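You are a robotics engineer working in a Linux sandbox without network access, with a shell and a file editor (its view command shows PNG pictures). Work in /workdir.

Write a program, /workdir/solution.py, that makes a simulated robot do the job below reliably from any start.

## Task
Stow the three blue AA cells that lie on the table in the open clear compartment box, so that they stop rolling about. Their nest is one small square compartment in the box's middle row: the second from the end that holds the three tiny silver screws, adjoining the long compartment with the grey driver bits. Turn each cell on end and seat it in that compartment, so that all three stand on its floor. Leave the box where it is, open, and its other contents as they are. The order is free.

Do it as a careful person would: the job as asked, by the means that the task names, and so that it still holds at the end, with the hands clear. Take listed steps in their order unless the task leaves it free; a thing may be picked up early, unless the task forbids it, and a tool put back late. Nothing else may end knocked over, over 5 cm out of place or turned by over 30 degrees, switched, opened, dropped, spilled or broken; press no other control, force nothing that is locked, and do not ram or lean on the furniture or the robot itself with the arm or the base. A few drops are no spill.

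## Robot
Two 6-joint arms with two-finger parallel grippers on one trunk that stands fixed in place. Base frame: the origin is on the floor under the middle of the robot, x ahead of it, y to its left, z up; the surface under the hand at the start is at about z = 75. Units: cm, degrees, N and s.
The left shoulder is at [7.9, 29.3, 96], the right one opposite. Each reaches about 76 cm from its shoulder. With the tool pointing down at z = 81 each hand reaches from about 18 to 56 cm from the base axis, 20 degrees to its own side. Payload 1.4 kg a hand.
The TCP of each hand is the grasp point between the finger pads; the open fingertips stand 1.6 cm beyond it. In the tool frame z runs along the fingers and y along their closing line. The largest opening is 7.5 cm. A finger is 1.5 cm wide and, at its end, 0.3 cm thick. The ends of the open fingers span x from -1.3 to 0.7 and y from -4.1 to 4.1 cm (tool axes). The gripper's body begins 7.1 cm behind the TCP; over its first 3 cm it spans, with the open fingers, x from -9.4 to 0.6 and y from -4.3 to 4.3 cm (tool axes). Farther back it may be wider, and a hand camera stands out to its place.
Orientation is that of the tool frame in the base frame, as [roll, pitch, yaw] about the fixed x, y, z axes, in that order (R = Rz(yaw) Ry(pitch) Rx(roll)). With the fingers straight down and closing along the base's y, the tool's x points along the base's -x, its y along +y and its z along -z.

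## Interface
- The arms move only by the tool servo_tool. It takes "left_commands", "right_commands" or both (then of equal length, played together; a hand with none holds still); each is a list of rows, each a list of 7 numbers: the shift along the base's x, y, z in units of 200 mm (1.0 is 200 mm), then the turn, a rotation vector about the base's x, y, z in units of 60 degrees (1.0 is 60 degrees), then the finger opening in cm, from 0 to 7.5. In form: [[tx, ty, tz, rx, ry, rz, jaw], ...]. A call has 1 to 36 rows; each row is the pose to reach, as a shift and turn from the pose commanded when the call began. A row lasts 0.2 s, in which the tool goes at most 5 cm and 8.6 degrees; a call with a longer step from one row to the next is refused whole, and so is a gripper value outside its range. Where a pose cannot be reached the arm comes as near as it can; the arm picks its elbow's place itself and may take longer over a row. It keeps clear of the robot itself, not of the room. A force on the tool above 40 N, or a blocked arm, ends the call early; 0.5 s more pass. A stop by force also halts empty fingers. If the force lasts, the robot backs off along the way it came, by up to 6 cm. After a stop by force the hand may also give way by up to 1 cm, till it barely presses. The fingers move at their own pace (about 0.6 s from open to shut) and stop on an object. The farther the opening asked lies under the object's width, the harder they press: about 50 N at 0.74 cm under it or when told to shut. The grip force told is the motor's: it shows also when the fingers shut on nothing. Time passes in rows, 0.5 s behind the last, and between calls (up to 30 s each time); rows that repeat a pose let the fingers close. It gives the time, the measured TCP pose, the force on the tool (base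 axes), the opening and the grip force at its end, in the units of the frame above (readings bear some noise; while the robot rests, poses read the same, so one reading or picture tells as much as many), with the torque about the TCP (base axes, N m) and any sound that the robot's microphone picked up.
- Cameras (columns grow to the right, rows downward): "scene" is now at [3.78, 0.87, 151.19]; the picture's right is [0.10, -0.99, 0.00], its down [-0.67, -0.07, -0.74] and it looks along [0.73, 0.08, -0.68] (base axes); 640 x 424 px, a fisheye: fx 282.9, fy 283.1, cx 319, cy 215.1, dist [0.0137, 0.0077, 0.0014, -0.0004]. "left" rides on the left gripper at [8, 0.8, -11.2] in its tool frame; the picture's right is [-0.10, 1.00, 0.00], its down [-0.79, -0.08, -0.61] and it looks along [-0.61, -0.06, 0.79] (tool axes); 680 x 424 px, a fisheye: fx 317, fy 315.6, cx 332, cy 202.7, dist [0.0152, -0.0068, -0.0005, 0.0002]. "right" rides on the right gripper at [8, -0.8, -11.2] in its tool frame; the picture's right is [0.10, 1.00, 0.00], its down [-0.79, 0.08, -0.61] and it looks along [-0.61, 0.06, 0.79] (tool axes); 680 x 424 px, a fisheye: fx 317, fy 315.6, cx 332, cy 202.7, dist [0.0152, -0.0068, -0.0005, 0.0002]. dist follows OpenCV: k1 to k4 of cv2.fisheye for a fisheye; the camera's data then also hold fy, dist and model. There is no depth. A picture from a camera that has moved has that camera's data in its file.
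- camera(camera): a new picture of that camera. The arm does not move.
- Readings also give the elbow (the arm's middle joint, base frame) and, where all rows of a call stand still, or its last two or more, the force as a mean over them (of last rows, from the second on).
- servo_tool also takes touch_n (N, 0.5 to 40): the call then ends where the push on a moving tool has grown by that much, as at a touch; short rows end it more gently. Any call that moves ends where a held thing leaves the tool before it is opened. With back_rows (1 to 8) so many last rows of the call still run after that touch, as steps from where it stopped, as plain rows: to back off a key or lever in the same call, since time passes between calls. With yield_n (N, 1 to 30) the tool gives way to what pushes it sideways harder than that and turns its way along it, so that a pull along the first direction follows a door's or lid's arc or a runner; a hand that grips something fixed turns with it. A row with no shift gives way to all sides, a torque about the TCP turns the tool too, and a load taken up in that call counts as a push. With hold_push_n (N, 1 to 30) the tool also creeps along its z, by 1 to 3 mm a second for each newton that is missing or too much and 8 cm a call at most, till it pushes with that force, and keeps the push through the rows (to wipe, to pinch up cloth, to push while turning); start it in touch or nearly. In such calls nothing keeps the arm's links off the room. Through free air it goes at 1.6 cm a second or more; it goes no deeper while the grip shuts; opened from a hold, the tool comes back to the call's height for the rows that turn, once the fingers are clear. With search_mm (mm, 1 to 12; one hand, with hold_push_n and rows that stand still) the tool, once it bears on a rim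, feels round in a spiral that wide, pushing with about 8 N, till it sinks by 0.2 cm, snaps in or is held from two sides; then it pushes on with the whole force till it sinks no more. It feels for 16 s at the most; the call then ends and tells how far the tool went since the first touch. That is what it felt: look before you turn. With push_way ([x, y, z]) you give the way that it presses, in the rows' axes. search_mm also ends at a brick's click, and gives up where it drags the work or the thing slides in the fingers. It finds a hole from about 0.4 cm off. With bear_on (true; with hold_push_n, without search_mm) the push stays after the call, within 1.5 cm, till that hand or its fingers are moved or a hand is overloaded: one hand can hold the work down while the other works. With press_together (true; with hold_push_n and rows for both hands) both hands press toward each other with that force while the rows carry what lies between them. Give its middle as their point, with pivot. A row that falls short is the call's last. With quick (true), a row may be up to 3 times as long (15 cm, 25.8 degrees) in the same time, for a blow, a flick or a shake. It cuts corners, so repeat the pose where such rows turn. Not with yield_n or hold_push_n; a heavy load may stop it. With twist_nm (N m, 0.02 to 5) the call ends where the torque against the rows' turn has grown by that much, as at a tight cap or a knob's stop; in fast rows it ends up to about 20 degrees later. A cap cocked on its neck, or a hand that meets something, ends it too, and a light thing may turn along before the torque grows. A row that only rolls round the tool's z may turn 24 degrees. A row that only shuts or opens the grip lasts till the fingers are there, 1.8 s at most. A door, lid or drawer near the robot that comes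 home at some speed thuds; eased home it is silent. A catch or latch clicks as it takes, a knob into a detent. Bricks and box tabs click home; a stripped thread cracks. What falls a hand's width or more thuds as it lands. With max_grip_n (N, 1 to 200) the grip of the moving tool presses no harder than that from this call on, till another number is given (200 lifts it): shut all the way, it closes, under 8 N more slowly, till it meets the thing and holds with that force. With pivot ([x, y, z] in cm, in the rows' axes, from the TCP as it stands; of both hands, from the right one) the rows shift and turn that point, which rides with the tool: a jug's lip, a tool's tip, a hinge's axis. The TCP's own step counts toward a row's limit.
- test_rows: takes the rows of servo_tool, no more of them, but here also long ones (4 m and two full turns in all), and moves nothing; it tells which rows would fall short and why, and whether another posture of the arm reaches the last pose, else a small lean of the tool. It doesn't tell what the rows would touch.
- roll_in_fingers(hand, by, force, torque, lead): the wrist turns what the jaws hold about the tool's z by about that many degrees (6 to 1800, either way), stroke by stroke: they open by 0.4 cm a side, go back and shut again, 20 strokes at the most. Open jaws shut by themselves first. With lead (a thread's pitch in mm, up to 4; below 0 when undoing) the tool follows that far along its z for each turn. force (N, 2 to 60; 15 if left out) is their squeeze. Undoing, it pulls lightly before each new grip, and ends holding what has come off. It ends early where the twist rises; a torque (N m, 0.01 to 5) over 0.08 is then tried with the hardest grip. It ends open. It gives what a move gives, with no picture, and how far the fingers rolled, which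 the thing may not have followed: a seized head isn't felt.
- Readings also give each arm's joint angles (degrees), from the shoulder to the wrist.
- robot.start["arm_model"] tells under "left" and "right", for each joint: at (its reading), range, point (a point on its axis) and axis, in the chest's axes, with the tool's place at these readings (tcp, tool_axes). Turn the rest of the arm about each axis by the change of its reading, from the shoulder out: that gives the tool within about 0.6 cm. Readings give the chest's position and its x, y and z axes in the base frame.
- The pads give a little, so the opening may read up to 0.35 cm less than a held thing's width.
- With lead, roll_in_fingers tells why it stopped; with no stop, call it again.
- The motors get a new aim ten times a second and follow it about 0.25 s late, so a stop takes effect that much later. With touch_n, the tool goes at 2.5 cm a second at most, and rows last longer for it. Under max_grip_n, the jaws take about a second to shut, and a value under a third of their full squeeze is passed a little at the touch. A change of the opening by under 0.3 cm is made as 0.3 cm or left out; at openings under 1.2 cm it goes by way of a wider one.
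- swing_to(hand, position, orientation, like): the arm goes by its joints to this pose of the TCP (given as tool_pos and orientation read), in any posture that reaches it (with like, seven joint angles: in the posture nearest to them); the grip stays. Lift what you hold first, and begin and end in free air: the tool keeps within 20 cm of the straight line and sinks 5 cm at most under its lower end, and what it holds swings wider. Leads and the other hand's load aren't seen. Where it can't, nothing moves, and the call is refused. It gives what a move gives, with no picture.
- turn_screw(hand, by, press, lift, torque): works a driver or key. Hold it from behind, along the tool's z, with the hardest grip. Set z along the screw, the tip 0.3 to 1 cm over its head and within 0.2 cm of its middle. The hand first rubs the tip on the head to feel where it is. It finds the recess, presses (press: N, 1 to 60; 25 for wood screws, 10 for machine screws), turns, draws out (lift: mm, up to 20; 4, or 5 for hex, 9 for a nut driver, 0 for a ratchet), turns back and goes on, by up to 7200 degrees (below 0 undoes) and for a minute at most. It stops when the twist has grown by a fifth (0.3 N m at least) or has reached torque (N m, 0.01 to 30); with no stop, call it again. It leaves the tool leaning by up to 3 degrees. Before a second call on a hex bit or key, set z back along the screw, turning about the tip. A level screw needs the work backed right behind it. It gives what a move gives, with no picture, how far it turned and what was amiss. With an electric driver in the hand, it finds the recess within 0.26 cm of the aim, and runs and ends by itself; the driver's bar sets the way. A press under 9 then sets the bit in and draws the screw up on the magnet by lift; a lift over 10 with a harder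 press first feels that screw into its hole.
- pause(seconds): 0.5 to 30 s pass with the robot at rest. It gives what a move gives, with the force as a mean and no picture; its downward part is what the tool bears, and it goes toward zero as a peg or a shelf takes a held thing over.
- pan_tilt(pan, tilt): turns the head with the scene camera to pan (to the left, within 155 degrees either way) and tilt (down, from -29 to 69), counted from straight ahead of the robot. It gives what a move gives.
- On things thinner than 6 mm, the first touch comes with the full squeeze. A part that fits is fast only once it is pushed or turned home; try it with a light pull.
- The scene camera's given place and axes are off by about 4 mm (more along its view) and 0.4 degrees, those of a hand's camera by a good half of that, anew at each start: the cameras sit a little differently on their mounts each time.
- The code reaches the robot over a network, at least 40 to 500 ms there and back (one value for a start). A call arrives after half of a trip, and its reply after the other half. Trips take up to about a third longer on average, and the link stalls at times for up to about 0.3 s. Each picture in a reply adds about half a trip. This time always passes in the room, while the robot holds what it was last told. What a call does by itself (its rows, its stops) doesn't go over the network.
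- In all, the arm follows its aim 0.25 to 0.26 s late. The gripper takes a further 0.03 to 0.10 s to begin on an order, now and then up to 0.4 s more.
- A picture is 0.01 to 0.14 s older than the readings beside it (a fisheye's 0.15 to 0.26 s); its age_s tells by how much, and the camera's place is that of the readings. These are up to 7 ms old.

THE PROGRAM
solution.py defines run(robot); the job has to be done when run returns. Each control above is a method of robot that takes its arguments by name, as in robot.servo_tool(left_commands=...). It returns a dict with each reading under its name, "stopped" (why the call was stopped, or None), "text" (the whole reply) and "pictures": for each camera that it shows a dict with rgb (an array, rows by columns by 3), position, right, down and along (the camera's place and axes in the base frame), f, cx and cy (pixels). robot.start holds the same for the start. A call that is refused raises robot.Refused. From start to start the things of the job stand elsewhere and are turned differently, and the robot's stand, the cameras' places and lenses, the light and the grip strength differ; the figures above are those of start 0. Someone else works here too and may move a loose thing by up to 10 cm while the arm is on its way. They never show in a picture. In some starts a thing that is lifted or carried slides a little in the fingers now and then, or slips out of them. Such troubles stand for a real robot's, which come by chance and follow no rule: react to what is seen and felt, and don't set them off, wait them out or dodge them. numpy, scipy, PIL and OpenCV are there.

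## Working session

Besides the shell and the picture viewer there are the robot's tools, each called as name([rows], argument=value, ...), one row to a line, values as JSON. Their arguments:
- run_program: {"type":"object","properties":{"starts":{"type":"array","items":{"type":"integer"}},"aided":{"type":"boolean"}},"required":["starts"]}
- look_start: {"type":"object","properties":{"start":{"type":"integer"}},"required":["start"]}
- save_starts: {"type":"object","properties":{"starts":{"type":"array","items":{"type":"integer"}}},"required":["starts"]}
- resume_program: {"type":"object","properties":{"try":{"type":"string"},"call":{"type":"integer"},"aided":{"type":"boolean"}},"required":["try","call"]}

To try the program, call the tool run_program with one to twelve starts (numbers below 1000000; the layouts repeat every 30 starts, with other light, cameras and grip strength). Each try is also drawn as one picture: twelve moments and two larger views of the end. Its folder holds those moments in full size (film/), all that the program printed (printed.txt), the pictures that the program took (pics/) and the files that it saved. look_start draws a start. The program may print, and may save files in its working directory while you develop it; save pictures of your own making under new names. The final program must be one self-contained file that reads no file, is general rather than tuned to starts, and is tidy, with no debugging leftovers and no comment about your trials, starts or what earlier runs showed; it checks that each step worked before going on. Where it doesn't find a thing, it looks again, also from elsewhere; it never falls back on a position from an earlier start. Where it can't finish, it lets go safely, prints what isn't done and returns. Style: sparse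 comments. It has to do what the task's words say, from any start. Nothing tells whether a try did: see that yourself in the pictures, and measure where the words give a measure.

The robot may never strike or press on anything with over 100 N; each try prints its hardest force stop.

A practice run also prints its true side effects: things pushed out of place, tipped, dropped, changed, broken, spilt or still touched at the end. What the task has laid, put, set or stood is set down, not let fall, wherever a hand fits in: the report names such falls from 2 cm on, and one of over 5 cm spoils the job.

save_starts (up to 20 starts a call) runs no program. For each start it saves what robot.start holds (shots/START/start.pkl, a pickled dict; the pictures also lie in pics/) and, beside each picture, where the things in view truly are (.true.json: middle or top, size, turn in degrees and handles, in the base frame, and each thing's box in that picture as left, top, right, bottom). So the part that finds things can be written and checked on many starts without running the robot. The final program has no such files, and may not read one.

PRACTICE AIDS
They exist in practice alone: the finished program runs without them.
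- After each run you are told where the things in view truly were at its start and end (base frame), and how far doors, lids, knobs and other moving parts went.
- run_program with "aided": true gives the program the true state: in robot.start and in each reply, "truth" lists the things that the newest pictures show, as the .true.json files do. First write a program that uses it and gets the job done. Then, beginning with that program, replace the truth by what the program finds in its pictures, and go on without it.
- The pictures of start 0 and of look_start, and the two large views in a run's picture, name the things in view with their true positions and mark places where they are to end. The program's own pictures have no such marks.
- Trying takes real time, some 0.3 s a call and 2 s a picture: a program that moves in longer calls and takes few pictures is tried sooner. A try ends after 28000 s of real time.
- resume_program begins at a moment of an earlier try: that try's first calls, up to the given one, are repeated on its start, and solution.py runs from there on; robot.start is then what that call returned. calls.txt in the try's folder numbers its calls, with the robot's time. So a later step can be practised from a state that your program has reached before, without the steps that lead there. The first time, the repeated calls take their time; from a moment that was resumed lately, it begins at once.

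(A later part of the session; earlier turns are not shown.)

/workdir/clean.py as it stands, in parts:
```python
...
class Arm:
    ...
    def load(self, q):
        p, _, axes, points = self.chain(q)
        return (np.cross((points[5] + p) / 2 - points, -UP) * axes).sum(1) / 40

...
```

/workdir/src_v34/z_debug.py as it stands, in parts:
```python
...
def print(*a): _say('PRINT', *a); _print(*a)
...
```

run_program(starts=[3025,3004,3014,3017,3020,3022,3000,3009,3027,3012])

```text
start 3025: the program ran to its end; ended at 522 s after 295 calls; force stops 0; side effects: none; picture: runs/041_start3025/film.png
truly, at the start (base frame, cm): aa battery middle [56.9, 20.6, 75.7], turned 118.0 degrees; spare compartment top [47.9, -11.6, 75.2], turned 90.0 degrees; aa battery middle [38.3, -29.0, 75.7], turned -83.0 degrees; aa battery middle [37.5, 13.2, 75.7], turned 159.0 degrees; bit holder middle [40.9, -10.1, 75.6], turned 88.0 degrees; flat driver bit middle [42.1, -12.4, 75.5], turned -90.0 degrees; cross driver bit middle [42.1, -11.4, 75.5], turned -92.0 degrees; steel bolt middle [40.5, -3.9, 75.4], turned -83.0 degrees; steel bolt middle [40.7, -2.8, 75.4], turned 94.0 degrees; brass bolt middle [41.1, -2.2, 75.4], turned -88.0 degrees; steel bolt middle [40.8, -1.3, 75.4], turned 89.0 degrees; nylon wing screw middle [40.5, 0.1, 75.5], turned 90.0 degrees; nylon wing screw middle [40.7, 1.0, 75.5], turned -90.0 degrees; compartment box middle [46.8, -5.0, 76.9], turned 90.0 degrees; nylon wing screw middle [40.5, 1.9, 75.5], turned 90.0 degrees; nylon wing screw middle [40.7, 2.8, 75.5], turned -90.0 degrees
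truly, at the end (base frame, cm): aa battery middle [47.9, -10.5, 77.7], turned 164.0 degrees; spare compartment top [48.0, -11.6, 75.2], turned 90.0 degrees; aa battery middle [47.2, -12.4, 77.7], turned 164.0 degrees; aa battery middle [49.0, -12.6, 77.7], turned 164.0 degrees; rudder middle [63.4, 55.7, 90.6], turned to 0.0 degrees (shut 0.0, open 25.0); flat driver bit middle [42.1, -12.4, 75.5], turned -90.0 degrees; cross driver bit middle [42.1, -11.4, 75.5], turned -92.0 degrees; elevator middle [64.1, 55.9, 84.2], turned to -0.0 degrees (shut 0.0, open 25.0); bit holder middle [41.0, -10.1, 75.6], turned 88.0 degrees; black screw middle [40.0, -7.2, 75.5], turned 44.0 degrees; servo lead hank middle [54.6, -15.2, 76.7], turned 90.0 degrees; hex nut middle [39.6, 6.6, 75.4], turned 130.0 degrees; hex nut middle [41.2, 7.0, 75.4], turned 176.0 degrees; pliers middle [65.8, -46.7, 75.8], turned -118.0 degrees
truly, parts that move: rudder turns from 0 (shut) to 25 (open) degrees: 0 at the start, 0 to 0 on the way, 0 at the end; elevator turns from 0 (shut) to 25 (open) degrees: -0 at the start, -0 to -0 on the way, -0 at the end; compartment box lid turns from 0 (shut) to 181 (open) degrees: 181 at the start, 181 to 181 on the way, 181 at the end

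start 3004: the program ran to its end; ended at 526 s after 295 calls; force stops 0; side effects: none; picture: runs/041_start3004/film.png
truly, at the start (base frame, cm): aa battery middle [57.6, 19.3, 75.7], turned -20.0 degrees; spare compartment top [47.9, -16.6, 75.2], turned 90.0 degrees; aa battery middle [32.3, -38.2, 75.7], turned 137.0 degrees; aa battery middle [38.4, 8.0, 75.7], turned -62.0 degrees; flat driver bit middle [42.1, -17.4, 75.5], turned -90.0 degrees; cross driver bit middle [42.1, -16.4, 75.5], turned -92.0 degrees; bit holder middle [40.9, -15.1, 75.6], turned 88.0 degrees; black screw middle [40.0, -12.2, 75.5], turned 44.0 degrees; servo lead hank middle [54.6, -20.2, 76.7], turned 90.0 degrees; black screw middle [42.4, -10.7, 75.5], turned 83.0 degrees; steel bolt middle [40.8, -9.3, 75.4], turned 96.0 degrees; compartment box middle [46.8, -10.0, 76.9], turned 90.0 degrees; steel bolt middle [40.5, -8.9, 75.4], turned -83.0 degrees; steel bolt middle [40.7, -7.8, 75.4], turned 94.0 degrees; servo lead hank middle [54.6, -13.9, 76.4], turned 90.0 degrees; brass bolt middle [41.1, -7.2, 75.4], turned -88.0 degrees
truly, at the end (base frame, cm): aa battery middle [48.2, -15.9, 77.7], turned 164.0 degrees; spare compartment top [48.0, -16.6, 75.2], turned 90.0 degrees; aa battery middle [47.0, -17.6, 77.7], turned 164.0 degrees; aa battery middle [49.2, -17.5, 77.7], turned 164.0 degrees; flat driver bit middle [42.1, -17.4, 75.5], turned -90.0 degrees; cross driver bit middle [42.1, -16.4, 75.5], turned -92.0 degrees; bit holder middle [41.0, -15.1, 75.6], turned 88.0 degrees; rudder middle [63.4, 50.7, 90.6], turned to 0.0 degrees (shut 0.0, open 25.0); elevator middle [64.1, 50.9, 84.2], turned to -0.0 degrees (shut 0.0, open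 25.0); servo lead hank middle [54.6, -20.2, 76.7], turned 90.0 degrees; steel bolt middle [40.8, -9.3, 75.4], turned 96.0 degrees; steel bolt middle [40.5, -8.9, 75.4], turned -83.0 degrees; compartment box middle [46.8, -10.0, 76.9], turned 90.0 degrees; pliers middle [65.8, -51.7, 75.8], turned -118.0 degrees; servo lead hank middle [54.6, -13.9, 76.4], turned 90.0 degrees
truly, parts that move: rudder turns from 0 (shut) to 25 (open) degrees: 0 at the start, 0 to 0 on the way, 0 at the end; elevator turns from 0 (shut) to 25 (open) degrees: -0 at the start, -0 to -0 on the way, -0 at the end; compartment box lid turns from 0 (shut) to 181 (open) degrees: 181 at the start, 181 to 181 on the way, 181 at the end; left box catch turns from 0 (shut) to 80 (open) degrees: 80 at the start, 80 to 80 on the way, 80 at the end

start 3014: the program ran to its end; ended at 494 s after 282 calls; force stops 0; side effects: none; picture: runs/041_start3014/film.png
truly, at the start (base frame, cm): aa battery middle [39.7, 24.5, 75.7], turned 103.0 degrees; spare compartment top [47.9, -16.6, 75.2], turned 90.0 degrees; aa battery middle [44.5, -37.0, 75.7], turned 135.0 degrees; aa battery middle [34.1, 23.0, 75.7], turned 23.0 degrees; bit holder middle [40.9, -15.1, 75.6], turned 88.0 degrees; cross driver bit middle [42.1, -16.4, 75.5], turned -92.0 degrees; flat driver bit middle [42.1, -17.4, 75.5], turned -90.0 degrees; steel bolt middle [40.8, -9.3, 75.4], turned 96.0 degrees; steel bolt middle [40.5, -8.9, 75.4], turned -83.0 degrees; steel bolt middle [40.7, -7.8, 75.4], turned 94.0 degrees; steel bolt middle [40.8, -6.3, 75.4], turned 89.0 degrees; nylon wing screw middle [40.5, -3.1, 75.5], turned 90.0 degrees; nylon wing screw middle [40.7, -2.2, 75.5], turned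 -90.0 degrees; nylon wing screw middle [40.7, -4.0, 75.5], turned -90.0 degrees; compartment box middle [46.8, -10.0, 76.9], turned 90.0 degrees; servo lead hank middle [54.6, -20.2, 76.7], turned 90.0 degrees
truly, at the end (base frame, cm): aa battery middle [48.2, -15.6, 77.7], turned 132.0 degrees; spare compartment top [47.9, -16.6, 75.2], turned 90.0 degrees; aa battery middle [47.3, -17.3, 77.7], turned 164.0 degrees; aa battery middle [49.0, -17.4, 77.7], turned 164.0 degrees; flat driver bit middle [42.1, -17.4, 75.5], turned -90.0 degrees; cross driver bit middle [42.1, -16.4, 75.5], turned -92.0 degrees; bit holder middle [40.9, -15.1, 75.7], turned 88.0 degrees; rudder middle [63.4, 50.7, 90.6], turned to 0.0 degrees (shut 0.0, open 25.0); elevator middle [64.1, 50.9, 84.2], turned to -0.0 degrees (shut 0.0, open 25.0); servo lead hank middle [54.6, -20.2, 76.7], turned 90.0 degrees; steel bolt middle [40.8, -9.3, 75.5], turned 96.0 degrees; steel bolt middle [40.5, -8.9, 75.5], turned -83.0 degrees; steel bolt middle [40.7, -7.8, 75.5], turned 94.0 degrees; compartment box middle [46.8, -10.0, 76.9], turned 90.0 degrees; pliers middle [65.8, -51.7, 75.8], turned -118.0 degrees
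truly, parts that move: rudder turns from 0 (shut) to 25 (open) degrees: 0 at the start, 0 to 0 on the way, 0 at the end; elevator turns from 0 (shut) to 25 (open) degrees: -0 at the start, -0 to -0 on the way, -0 at the end; tail wheel turns from 0 (shut) to 360 (open) degrees: -0 at the start, -0 to -0 on the way, -0 at the end; compartment box lid turns from 0 (shut) to 181 (open) degrees: 181 at the start, 181 to 181 on the way, 181 at the end; kitchen scale tare button slides from 0 (shut) to 2 (open) mm: -0 at the start, -0 to -0 on the way, -0 at the end; left box catch turns from 0 (shut) to 80 (open) degrees: 80 at the start, 80 to 80 on the way, 80 at the end

start 3017: the program ran to its end; ended at 524 s after 281 calls; force stops 0; side effects: none; picture: runs/041_start3017/film.png
truly, at the start (base frame, cm): aa battery middle [43.0, 29.0, 75.7], turned -171.0 degrees; spare compartment top [42.9, -11.6, 75.2], turned 90.0 degrees; aa battery middle [52.0, -21.8, 75.7], turned -29.0 degrees; aa battery middle [34.9, 26.4, 75.7], turned -179.0 degrees; steel bolt middle [35.8, -4.3, 75.4], turned 96.0 degrees; steel bolt middle [35.5, -3.9, 75.4], turned -83.0 degrees; steel bolt middle [35.7, -2.8, 75.4], turned 94.0 degrees; bit holder middle [35.9, -10.1, 75.6], turned 88.0 degrees; steel bolt middle [35.8, -1.3, 75.4], turned 89.0 degrees; brass bolt middle [36.1, -2.2, 75.4], turned -88.0 degrees; nylon wing screw middle [35.5, 0.1, 75.5], turned 90.0 degrees; cross driver bit middle [37.1, -11.4, 75.5], turned -92.0 degrees; nylon wing screw middle [35.7, 1.0, 75.5], turned -90.0 degrees; nylon wing screw middle [35.5, 1.9, 75.5], turned 90.0 degrees; flat driver bit middle [37.1, -12.4, 75.5], turned -90.0 degrees; nylon wing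 screw middle [35.7, 2.8, 75.5], turned -90.0 degrees
truly, at the end (base frame, cm): aa battery middle [43.1, -10.7, 77.7], turned -141.0 degrees; spare compartment top [43.0, -11.6, 75.2], turned 90.0 degrees; aa battery middle [41.9, -12.4, 77.7], turned 164.0 degrees; aa battery middle [44.0, -12.5, 77.7], turned 164.0 degrees; rudder middle [58.4, 55.7, 90.6], turned to 0.0 degrees (shut 0.0, open 25.0); elevator middle [59.1, 55.9, 84.2], turned to -0.0 degrees (shut 0.0, open 25.0); flat driver bit middle [37.1, -12.4, 75.5], turned -90.0 degrees; cross driver bit middle [37.1, -11.4, 75.5], turned -92.0 degrees; bit holder middle [35.9, -10.1, 75.6], turned 88.0 degrees; pliers middle [60.8, -46.7, 75.8], turned -118.0 degrees; servo lead hank middle [49.6, -15.1, 76.7], turned 90.0 degrees; tail wheel middle [60.8, 55.6, 76.3], turned to -0.0 degrees (shut 0.0, open 360.0); steel bolt middle [35.8, -4.3, 75.4], turned 96.0 degrees; steel bolt middle [35.5, -3.9, 75.4], turned -83.0 degrees
truly, parts that move: rudder turns from 0 (shut) to 25 (open) degrees: 0 at the start, 0 to 0 on the way, 0 at the end; elevator turns from 0 (shut) to 25 (open) degrees: -0 at the start, -0 to -0 on the way, -0 at the end; tail wheel turns from 0 (shut) to 360 (open) degrees: -0 at the start, -0 to -0 on the way, -0 at the end; compartment box lid turns from 0 (shut) to 181 (open) degrees: 181 at the start, 181 to 181 on the way, 181 at the end; left box catch turns from 0 (shut) to 80 (open) degrees: 80 at the start, 80 to 80 on the way, 80 at the end

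start 3020: the program ran to its end; ended at 506 s after 311 calls; force stops 0; side effects: none; picture: runs/041_start3020/film.png
truly, at the start (base frame, cm): aa battery middle [43.8, 8.4, 75.7], turned 151.0 degrees; spare compartment top [47.9, -16.6, 75.2], turned 90.0 degrees; aa battery middle [50.3, -35.2, 75.7], turned -127.0 degrees; aa battery middle [38.0, 23.0, 75.7], turned -167.0 degrees; bit holder middle [40.9, -15.1, 75.6], turned 88.0 degrees; flat driver bit middle [42.1, -17.4, 75.5], turned -90.0 degrees; cross driver bit middle [42.1, -16.4, 75.5], turned -92.0 degrees; black screw middle [40.0, -12.2, 75.5], turned 44.0 degrees; black screw middle [42.4, -10.7, 75.5], turned 83.0 degrees; steel bolt middle [40.8, -9.3, 75.4], turned 96.0 degrees; steel bolt middle [40.5, -8.9, 75.4], turned -83.0 degrees; steel bolt middle [40.7, -7.8, 75.4], turned 94.0 degrees; compartment box middle [46.8, -10.0, 76.9], turned 90.0 degrees; brass bolt middle [41.1, -7.2, 75.4], turned -88.0 degrees; steel bolt middle [40.8, -6.3, 75.4], turned 89.0 degrees; nylon wing screw middle [40.5, -4.9, 75.5], turned 90.0 degrees
truly, at the end (base frame, cm): aa battery middle [49.0, -17.7, 77.7], turned 164.0 degrees; spare compartment top [48.0, -16.6, 75.2], turned 90.0 degrees; aa battery middle [47.0, -17.8, 77.7], turned 164.0 degrees; aa battery middle [48.2, -15.7, 77.7], turned 164.0 degrees; flat driver bit middle [42.1, -17.4, 75.5], turned -90.0 degrees; cross driver bit middle [42.1, -16.4, 75.5], turned -92.0 degrees; bit holder middle [41.0, -15.1, 75.7], turned 88.0 degrees; rudder middle [63.4, 50.7, 90.6], turned to 0.0 degrees (shut 0.0, open 25.0); servo lead hank middle [54.6, -20.2, 76.7], turned 90.0 degrees; elevator middle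 [64.1, 50.9, 84.2], turned to -0.0 degrees (shut 0.0, open 25.0); black screw middle [42.5, -10.7, 75.5], turned 83.0 degrees; steel bolt middle [40.8, -9.3, 75.5], turned 96.0 degrees; steel bolt middle [40.5, -8.9, 75.5], turned -83.0 degrees; steel bolt middle [40.7, -7.8, 75.5], turned 94.0 degrees; compartment box middle [46.8, -10.0, 76.9], turned 90.0 degrees; brass bolt middle [41.1, -7.2, 75.5], turned -88.0 degrees
truly, parts that move: rudder turns from 0 (shut) to 25 (open) degrees: 0 at the start, 0 to 0 on the way, 0 at the end; elevator turns from 0 (shut) to 25 (open) degrees: -0 at the start, -0 to -0 on the way, -0 at the end

start 3022: the program ran to its end; ended at 504 s after 282 calls; force stops 0; side effects: none; picture: runs/041_start3022/film.png
truly, at the start (base frame, cm): aa battery middle [48.0, 22.1, 75.7], turned -95.0 degrees; spare compartment top [42.9, -11.6, 75.2], turned 90.0 degrees; aa battery middle [47.4, -22.0, 75.7], turned 136.0 degrees; aa battery middle [28.9, 29.6, 75.7], turned -115.0 degrees; bit holder middle [35.9, -10.1, 75.6], turned 88.0 degrees; black screw middle [35.0, -7.2, 75.5], turned 44.0 degrees; cross driver bit middle [37.1, -11.4, 75.5], turned -92.0 degrees; flat driver bit middle [37.1, -12.4, 75.5], turned -90.0 degrees; steel bolt middle [35.8, -4.3, 75.4], turned 96.0 degrees; black screw middle [37.4, -5.7, 75.5], turned 83.0 degrees; steel bolt middle [35.5, -3.9, 75.4], turned -83.0 degrees; steel bolt middle [35.7, -2.8, 75.4], turned 94.0 degrees; brass bolt middle [36.1, -2.2, 75.4], turned -88.0 degrees; steel bolt middle [35.8, -1.3, 75.4], turned 89.0 degrees; compartment box middle [41.8, -5.0, 76.9], turned 90.0 degrees; nylon wing screw middle [35.5, 0.1, 75.5],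 turned 90.0 degrees
truly, at the end (base frame, cm): aa battery middle [44.1, -12.5, 77.7], turned 164.0 degrees; spare compartment top [43.0, -11.6, 75.2], turned 90.0 degrees; aa battery middle [42.1, -12.6, 77.7], turned 164.0 degrees; aa battery middle [43.0, -10.6, 77.7], turned 164.0 degrees; rudder middle [58.4, 55.7, 90.6], turned to 0.0 degrees (shut 0.0, open 25.0); elevator middle [59.1, 55.9, 84.2], turned to -0.0 degrees (shut 0.0, open 25.0); flat driver bit middle [37.1, -12.4, 75.5], turned -90.0 degrees; pliers middle [60.8, -46.7, 75.8], turned -118.0 degrees; cross driver bit middle [37.1, -11.4, 75.5], turned -92.0 degrees; bit holder middle [36.0, -10.1, 75.6], turned 88.0 degrees; servo lead hank middle [49.6, -15.1, 76.7], turned 90.0 degrees; hex nut middle [34.6, 6.6, 75.4], turned 130.0 degrees; hex nut middle [36.2, 7.0, 75.4], turned 176.0 degrees; tail wheel middle [60.8, 55.6, 76.3], turned to -0.0 degrees (shut 0.0, open 360.0)
truly, parts that move: rudder turns from 0 (shut) to 25 (open) degrees: 0 at the start, 0 to 0 on the way, 0 at the end; elevator turns from 0 (shut) to 25 (open) degrees: -0 at the start, -0 to -0 on the way, -0 at the end; tail wheel turns from 0 (shut) to 360 (open) degrees: -0 at the start, -0 to -0 on the way, -0 at the end; compartment box lid turns from 0 (shut) to 181 (open) degrees: 181 at the start, 181 to 181 on the way, 181 at the end; left box catch turns from 0 (shut) to 80 (open) degrees: 80 at the start, 80 to 80 on the way, 80 at the end

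start 3000: the program ran to its end; ended at 484 s after 297 calls; force stops 0; side effects: none; picture: runs/041_start3000/film.png
truly, at the start (base frame, cm): aa battery middle [39.0, 33.8, 75.7], turned 122.0 degrees; spare compartment top [48.0, -6.6, 75.2], turned 90.0 degrees; aa battery middle [50.1, -25.8, 75.7], turned 69.0 degrees; aa battery middle [49.6, 17.4, 75.7], turned -69.0 degrees; nylon wing screw middle [40.5, 6.9, 75.5], turned 90.0 degrees; nylon wing screw middle [40.7, 7.8, 75.5], turned -90.0 degrees; nylon wing screw middle [40.5, 5.1, 75.5], turned 90.0 degrees; nylon wing screw middle [40.7, 6.0, 75.5], turned -90.0 degrees; bit holder middle [40.9, -5.1, 75.6], turned 88.0 degrees; steel bolt middle [40.7, 2.2, 75.4], turned 94.0 degrees; steel bolt middle [40.8, 0.7, 75.4], turned 96.0 degrees; cross driver bit middle [42.1, -6.4, 75.5], turned -92.0 degrees; flat driver bit middle [42.1, -7.4, 75.5], turned -90.0 degrees; steel bolt middle [40.5, 1.1, 75.4], turned -83.0 degrees; compartment box middle [46.8, 0.0, 76.9], turned 90.0 degrees; servo lead hank middle [54.6, 4.0, 76.4], turned 90.0 degrees
truly, at the end (base frame, cm): aa battery middle [48.3, -5.5, 77.7], turned 164.0 degrees; spare compartment top [48.0, -6.6, 75.2], turned 90.0 degrees; aa battery middle [47.0, -7.5, 77.7], turned 164.0 degrees; aa battery middle [49.3, -7.7, 77.7], turned 164.0 degrees; nylon wing screw middle [40.8, 7.9, 75.5], turned -90.0 degrees; rudder middle [63.4, 60.7, 90.6], turned to 0.0 degrees (shut 0.0, open 25.0); nylon wing screw middle [40.6, 7.0, 75.5], turned 90.0 degrees; pliers middle [65.8, -41.7, 75.8], turned -118.0 degrees; nylon wing screw middle [40.8, 6.1, 75.5], turned -90.0 degrees; nylon wing screw middle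 [40.6, 5.2, 75.5], turned 90.0 degrees; elevator middle [64.1, 60.9, 84.2], turned to -0.0 degrees (shut 0.0, open 25.0); flat driver bit middle [42.1, -7.4, 75.5], turned -90.0 degrees
truly, parts that move: rudder turns from 0 (shut) to 25 (open) degrees: 0 at the start, 0 to 0 on the way, 0 at the end; elevator turns from 0 (shut) to 25 (open) degrees: -0 at the start, -0 to -0 on the way, -0 at the end; compartment box lid turns from 0 (shut) to 181 (open) degrees: 181 at the start, 181 to 181 on the way, 181 at the end

start 3009: the program ran to its end; ended at 529 s after 320 calls; force stops 0; side effects: none; picture: runs/041_start3009/film.png
truly, at the start (base frame, cm): aa battery middle [40.0, 26.8, 75.7], turned 36.0 degrees; spare compartment top [52.9, -11.6, 75.2], turned 90.0 degrees; aa battery middle [57.6, -31.6, 75.7], turned -156.0 degrees; aa battery middle [51.6, 19.2, 75.7], turned -126.0 degrees; bit holder middle [45.9, -10.1, 75.6], turned 88.0 degrees; cross driver bit middle [47.1, -11.4, 75.5], turned -92.0 degrees; flat driver bit middle [47.1, -12.4, 75.5], turned -90.0 degrees; steel bolt middle [45.5, -3.9, 75.4], turned -83.0 degrees; nylon wing screw middle [45.7, 1.0, 75.5], turned -90.0 degrees; compartment box middle [51.8, -5.0, 76.9], turned 90.0 degrees; servo lead hank middle [59.6, -15.2, 76.7], turned 90.0 degrees; servo lead hank middle [59.6, -8.9, 76.4], turned 90.0 degrees; servo lead hank middle [59.6, -1.0, 76.4], turned 90.0 degrees; compartment box lid middle [70.1, -5.0, 78.0], turned to 181.0 degrees (shut 0.0, open 181.0)
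truly, at the end (base frame, cm): aa battery middle [52.6, -10.4, 77.7], turned 164.0 degrees; spare compartment top [52.9, -11.6, 75.2], turned 90.0 degrees; aa battery middle [52.0, -12.5, 77.7], turned 164.0 degrees; aa battery middle [54.2, -12.6, 77.7], turned 164.0 degrees; flat driver bit middle [47.1, -12.4, 75.5], turned -90.0 degrees; cross driver bit middle [47.1, -11.4, 75.5], turned -92.0 degrees; bit holder middle [45.9, -10.1, 75.6], turned 88.0 degrees; rudder middle [68.4, 55.7, 90.6], turned to 0.0 degrees (shut 0.0, open 25.0)
truly, parts that move: compartment box lid turns from 0 (shut) to 181 (open) degrees: 181 at the start, 181 to 181 on the way, 181 at the end; rudder turns from 0 (shut) to 25 (open) degrees: 0 at the start, 0 to 0 on the way, 0 at the end; kitchen scale tare button slides from 0 (shut) to 2 (open) mm: -0 at the start, -0 to -0 on the way, -0 at the end; servo tester knob turns from -120 (shut) to 120 (open) degrees: -120 at the start, -120 to -120 on the way, -120 at the end

start 3027: the program ran to its end; ended at 469 s after 269 calls; force stops 0; side effects: none; picture: runs/041_start3027/film.png
truly, at the start (base frame, cm): aa battery middle [54.0, 6.4, 75.7], turned 31.0 degrees; spare compartment top [52.9, -16.6, 75.2], turned 90.0 degrees; aa battery middle [36.3, -37.4, 75.7], turned -89.0 degrees; aa battery middle [39.8, 14.4, 75.7], turned -143.0 degrees; bit holder middle [45.9, -15.1, 75.6], turned 88.0 degrees; flat driver bit middle [47.1, -17.4, 75.5], turned -90.0 degrees; cross driver bit middle [47.1, -16.4, 75.5], turned -92.0 degrees; steel bolt middle [45.8, -9.3, 75.4], turned 96.0 degrees; steel bolt middle [45.5, -8.9, 75.4], turned -83.0 degrees; black screw middle [47.4,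 -10.7, 75.5], turned 83.0 degrees; steel bolt middle [45.7, -7.8, 75.4], turned 94.0 degrees; steel bolt middle [45.8, -6.3, 75.4], turned 89.0 degrees; nylon wing screw middle [45.5, -4.9, 75.5], turned 90.0 degrees; nylon wing screw middle [45.7, -4.0, 75.5], turned -90.0 degrees; nylon wing screw middle [45.5, -3.1, 75.5], turned 90.0 degrees; compartment box middle [51.8, -10.0, 76.9], turned 90.0 degrees
truly, at the end (base frame, cm): aa battery middle [53.0, -16.0, 77.7], turned 164.0 degrees; spare compartment top [53.0, -16.6, 75.2], turned 90.0 degrees; aa battery middle [52.0, -17.4, 77.7], turned 164.0 degrees; flat driver bit middle [47.1, -17.4, 75.5], turned -90.0 degrees; cross driver bit middle [47.1, -16.4, 75.5], turned -92.0 degrees; bit holder middle [46.0, -15.1, 75.6], turned 88.0 degrees; rudder middle [68.4, 50.7, 90.6], turned to 0.0 degrees (shut 0.0, open 25.0); steel bolt middle [45.8, -9.3, 75.4], turned 96.0 degrees; elevator middle [69.1, 50.9, 84.2], turned to -0.0 degrees (shut 0.0, open 25.0); servo lead hank middle [59.6, -20.2, 76.7], turned 90.0 degrees; steel bolt middle [45.7, -7.8, 75.4], turned 94.0 degrees
truly, parts that move: rudder turns from 0 (shut) to 25 (open) degrees: 0 at the start, 0 to 0 on the way, 0 at the end; elevator turns from 0 (shut) to 25 (open) degrees: -0 at the start, -0 to -0 on the way, -0 at the end

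start 3012: the program ran to its end; ended at 502 s after 293 calls; force stops 0; side effects: none; picture: runs/041_start3012/film.png
truly, at the start (base frame, cm): aa battery middle [56.6, 15.7, 75.7], turned -168.0 degrees; spare compartment top [52.9, -11.6, 75.2], turned 90.0 degrees; aa battery middle [59.7, -34.1, 75.7], turned 112.0 degrees; aa battery middle [41.6, 14.3, 75.7], turned 95.0 degrees; bit holder middle [45.9, -10.1, 75.6], turned 88.0 degrees; flat driver bit middle [47.1, -12.4, 75.5], turned -90.0 degrees; cross driver bit middle [47.1, -11.4, 75.5], turned -92.0 degrees; steel bolt middle [45.5, -3.9, 75.4], turned -83.0 degrees; nylon wing screw middle [45.7, 1.0, 75.5], turned -90.0 degrees; nylon wing screw middle [45.5, 1.9, 75.5], turned 90.0 degrees; compartment box middle [51.8, -5.0, 76.9], turned 90.0 degrees; nylon wing screw middle [45.7, 2.8, 75.5], turned -90.0 degrees; servo lead hank middle [59.6, -15.2, 76.7], turned 90.0 degrees; servo lead hank middle [59.6, -8.9, 76.4], turned 90.0 degrees; servo lead hank middle [59.6, -1.0, 76.4], turned 90.0 degrees; rudder middle [68.4, 55.7, 90.6], turned to 0.0 degrees (shut 0.0, open 25.0)
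truly, at the end (base frame, cm): aa battery middle [52.9, -10.6, 77.7], turned 158.0 degrees; spare compartment top [53.0, -11.6, 75.2], turned 90.0 degrees; aa battery middle [52.1, -12.5, 77.7], turned 164.0 degrees; aa battery middle [54.0, -12.6, 77.7], turned 164.0 degrees; flat driver bit middle [47.1, -12.4, 75.5], turned -90.0 degrees; cross driver bit middle [47.1, -11.4, 75.5], turned -92.0 degrees; bit holder middle [46.0, -10.1, 75.6], turned 88.0 degrees; rudder middle [68.4, 55.7, 90.6], turned to 0.0 degrees (shut 0.0, open 25.0); hex nut middle [44.6, 6.6, 75.4], turned 130.0 degrees
truly, parts that move: rudder turns from 0 (shut) to 25 (open) degrees: 0 at the start, 0 to 0 on the way, 0 at the end; compartment box lid turns from 0 (shut) to 181 (open) degrees: 181 at the start, 181 to 181 on the way, 181 at the end; servo tester power button slides from 0 (shut) to 2 (open) mm: -0 at the start, -0 to -0 on the way, -0 at the end; kitchen scale tare button slides from 0 (shut) to 2 (open) mm: -0 at the start, -0 to -0 on the way, -0 at the end; servo tester knob turns from -120 (shut) to 120 (open) degrees: -120 at the start, -120 to -120 on the way, -120 at the end; left box catch turns from 0 (shut) to 80 (open) degrees: 80 at the start, 80 to 80 on the way, 80 at the end; elevator turns from 0 (shut) to 25 (open) degrees: -0 at the start, -0 to -0 on the way, -0 at the end
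```

```bash
cd /workdir && md5sum solution.py && for d in runs/041_start*; do echo "== $d"; cat $d/printed.txt; done; ls runs/041_start3027 runs/041_start3027/film; ls runs/041_start3027/pics | tail -12
```

```text
af4d9b8aefe67719b8aa447e0ccb4682  solution.py
== runs/041_start3000
== runs/041_start3004
== runs/041_start3009
== runs/041_start3012
== runs/041_start3014
== runs/041_start3017
== runs/041_start3020
== runs/041_start3022
== runs/041_start3025
== runs/041_start3027
runs/041_start3027:
calls.txt
film
film.png
pics
printed.txt
solution.py

runs/041_start3027/film:
00_0s.png
01_22s.png
02_58s.png
03_83s.png
04_108s.png
05_138s.png
06_165s.png
07_208s.png
08_267s.png
09_320s.png
10_397s.png
11_469s.png
278_right.json
278_right.png
286_right.json
286_right.png
288_right.json
288_right.png
302_right.json
302_right.png
304_right.json
304_right.png
306_right.json
306_right.png
```

View /workdir/runs/041_start3027/film.png

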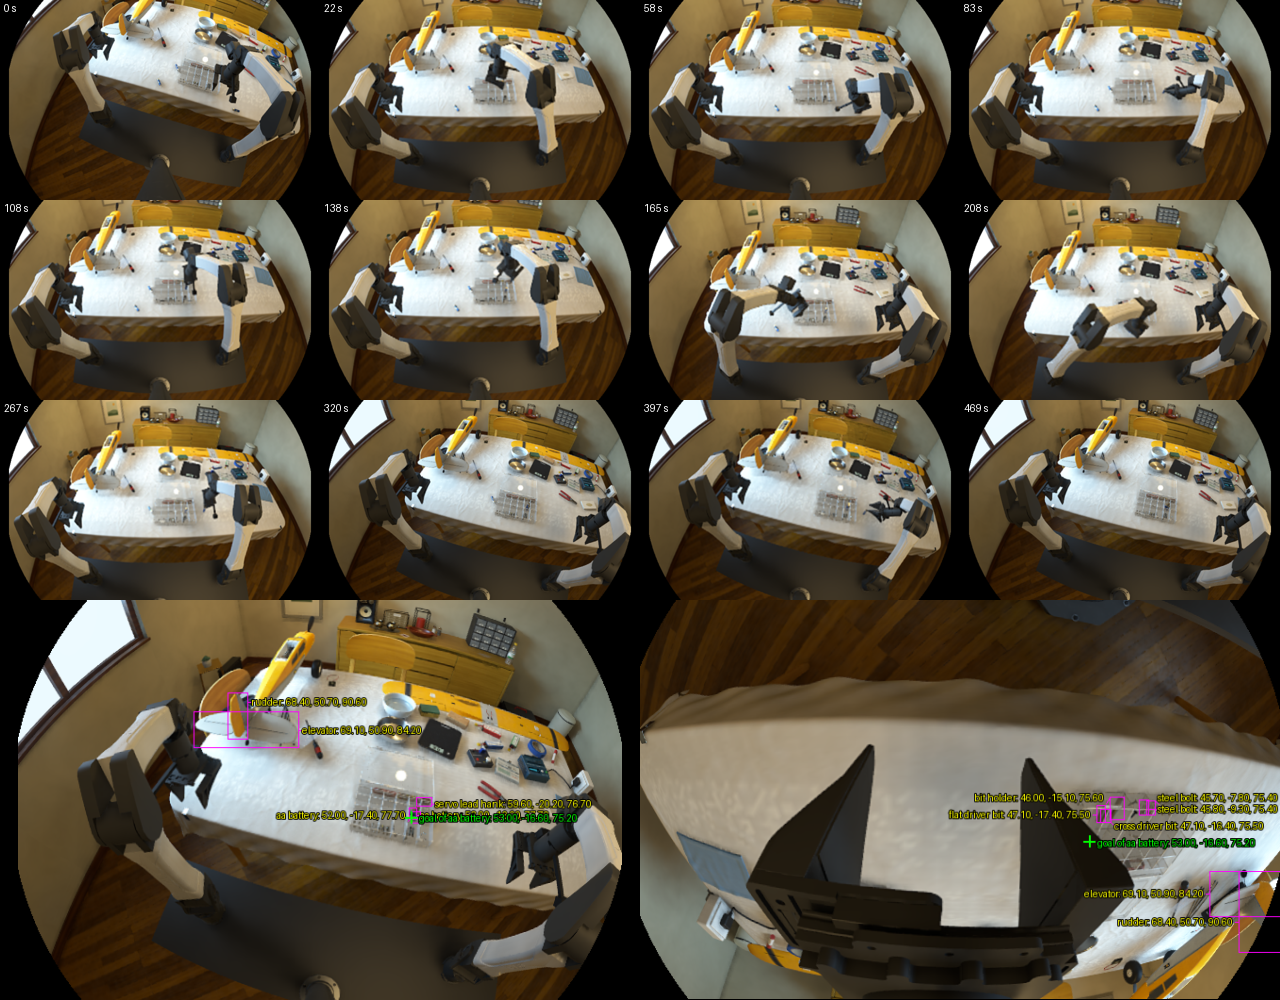

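```bash
cd /workdir && python - <<'E'
import json, numpy as np, cv2, glob
from PIL import Image
d='runs/041_start3027/pics/'
fs=sorted(glob.glob(d+'*_right.png'))[-3:]
out=[]
for f in fs:
    j=json.load(open(f[:-4]+'.json'))
    print(f, {k:j[k] for k in j if k in('position','along')})
    im=np.array(Image.open(f).convert('RGB'))
    out.append(im)
a=np.vstack(out)
Image.fromarray(a).save('chk_3027.png')
E
tail -15 runs/041_start3027/calls.txt | cut -c1-200
```

```text
runs/041_start3027/pics/302_right.png {'position': [50.54, -27.48, 96.63], 'along': [0.0948, 0.7326, -0.674]}
runs/041_start3027/pics/304_right.png {'position': [42.95, -19.53, 96.97], 'along': [0.6594, 0.2533, -0.7078]}
runs/041_start3027/pics/306_right.png {'position': [45.61, -8.47, 96.77], 'along': [0.6106, -0.5523, -0.5675]}
255 442.5 s servo_tool
256 443.4 s servo_tool
257 444.6 s servo_tool
258 445.4 s servo_tool
259 446.8 s servo_tool
260 448.6 s servo_tool
261 450.0 s servo_tool
262 451.7 s servo_tool
263 451.9 s camera
264 455.6 s servo_tool
265 455.8 s camera
266 459.5 s servo_tool
267 459.7 s camera
268 468.1 s servo_tool
269 469.0 s swing_to
```

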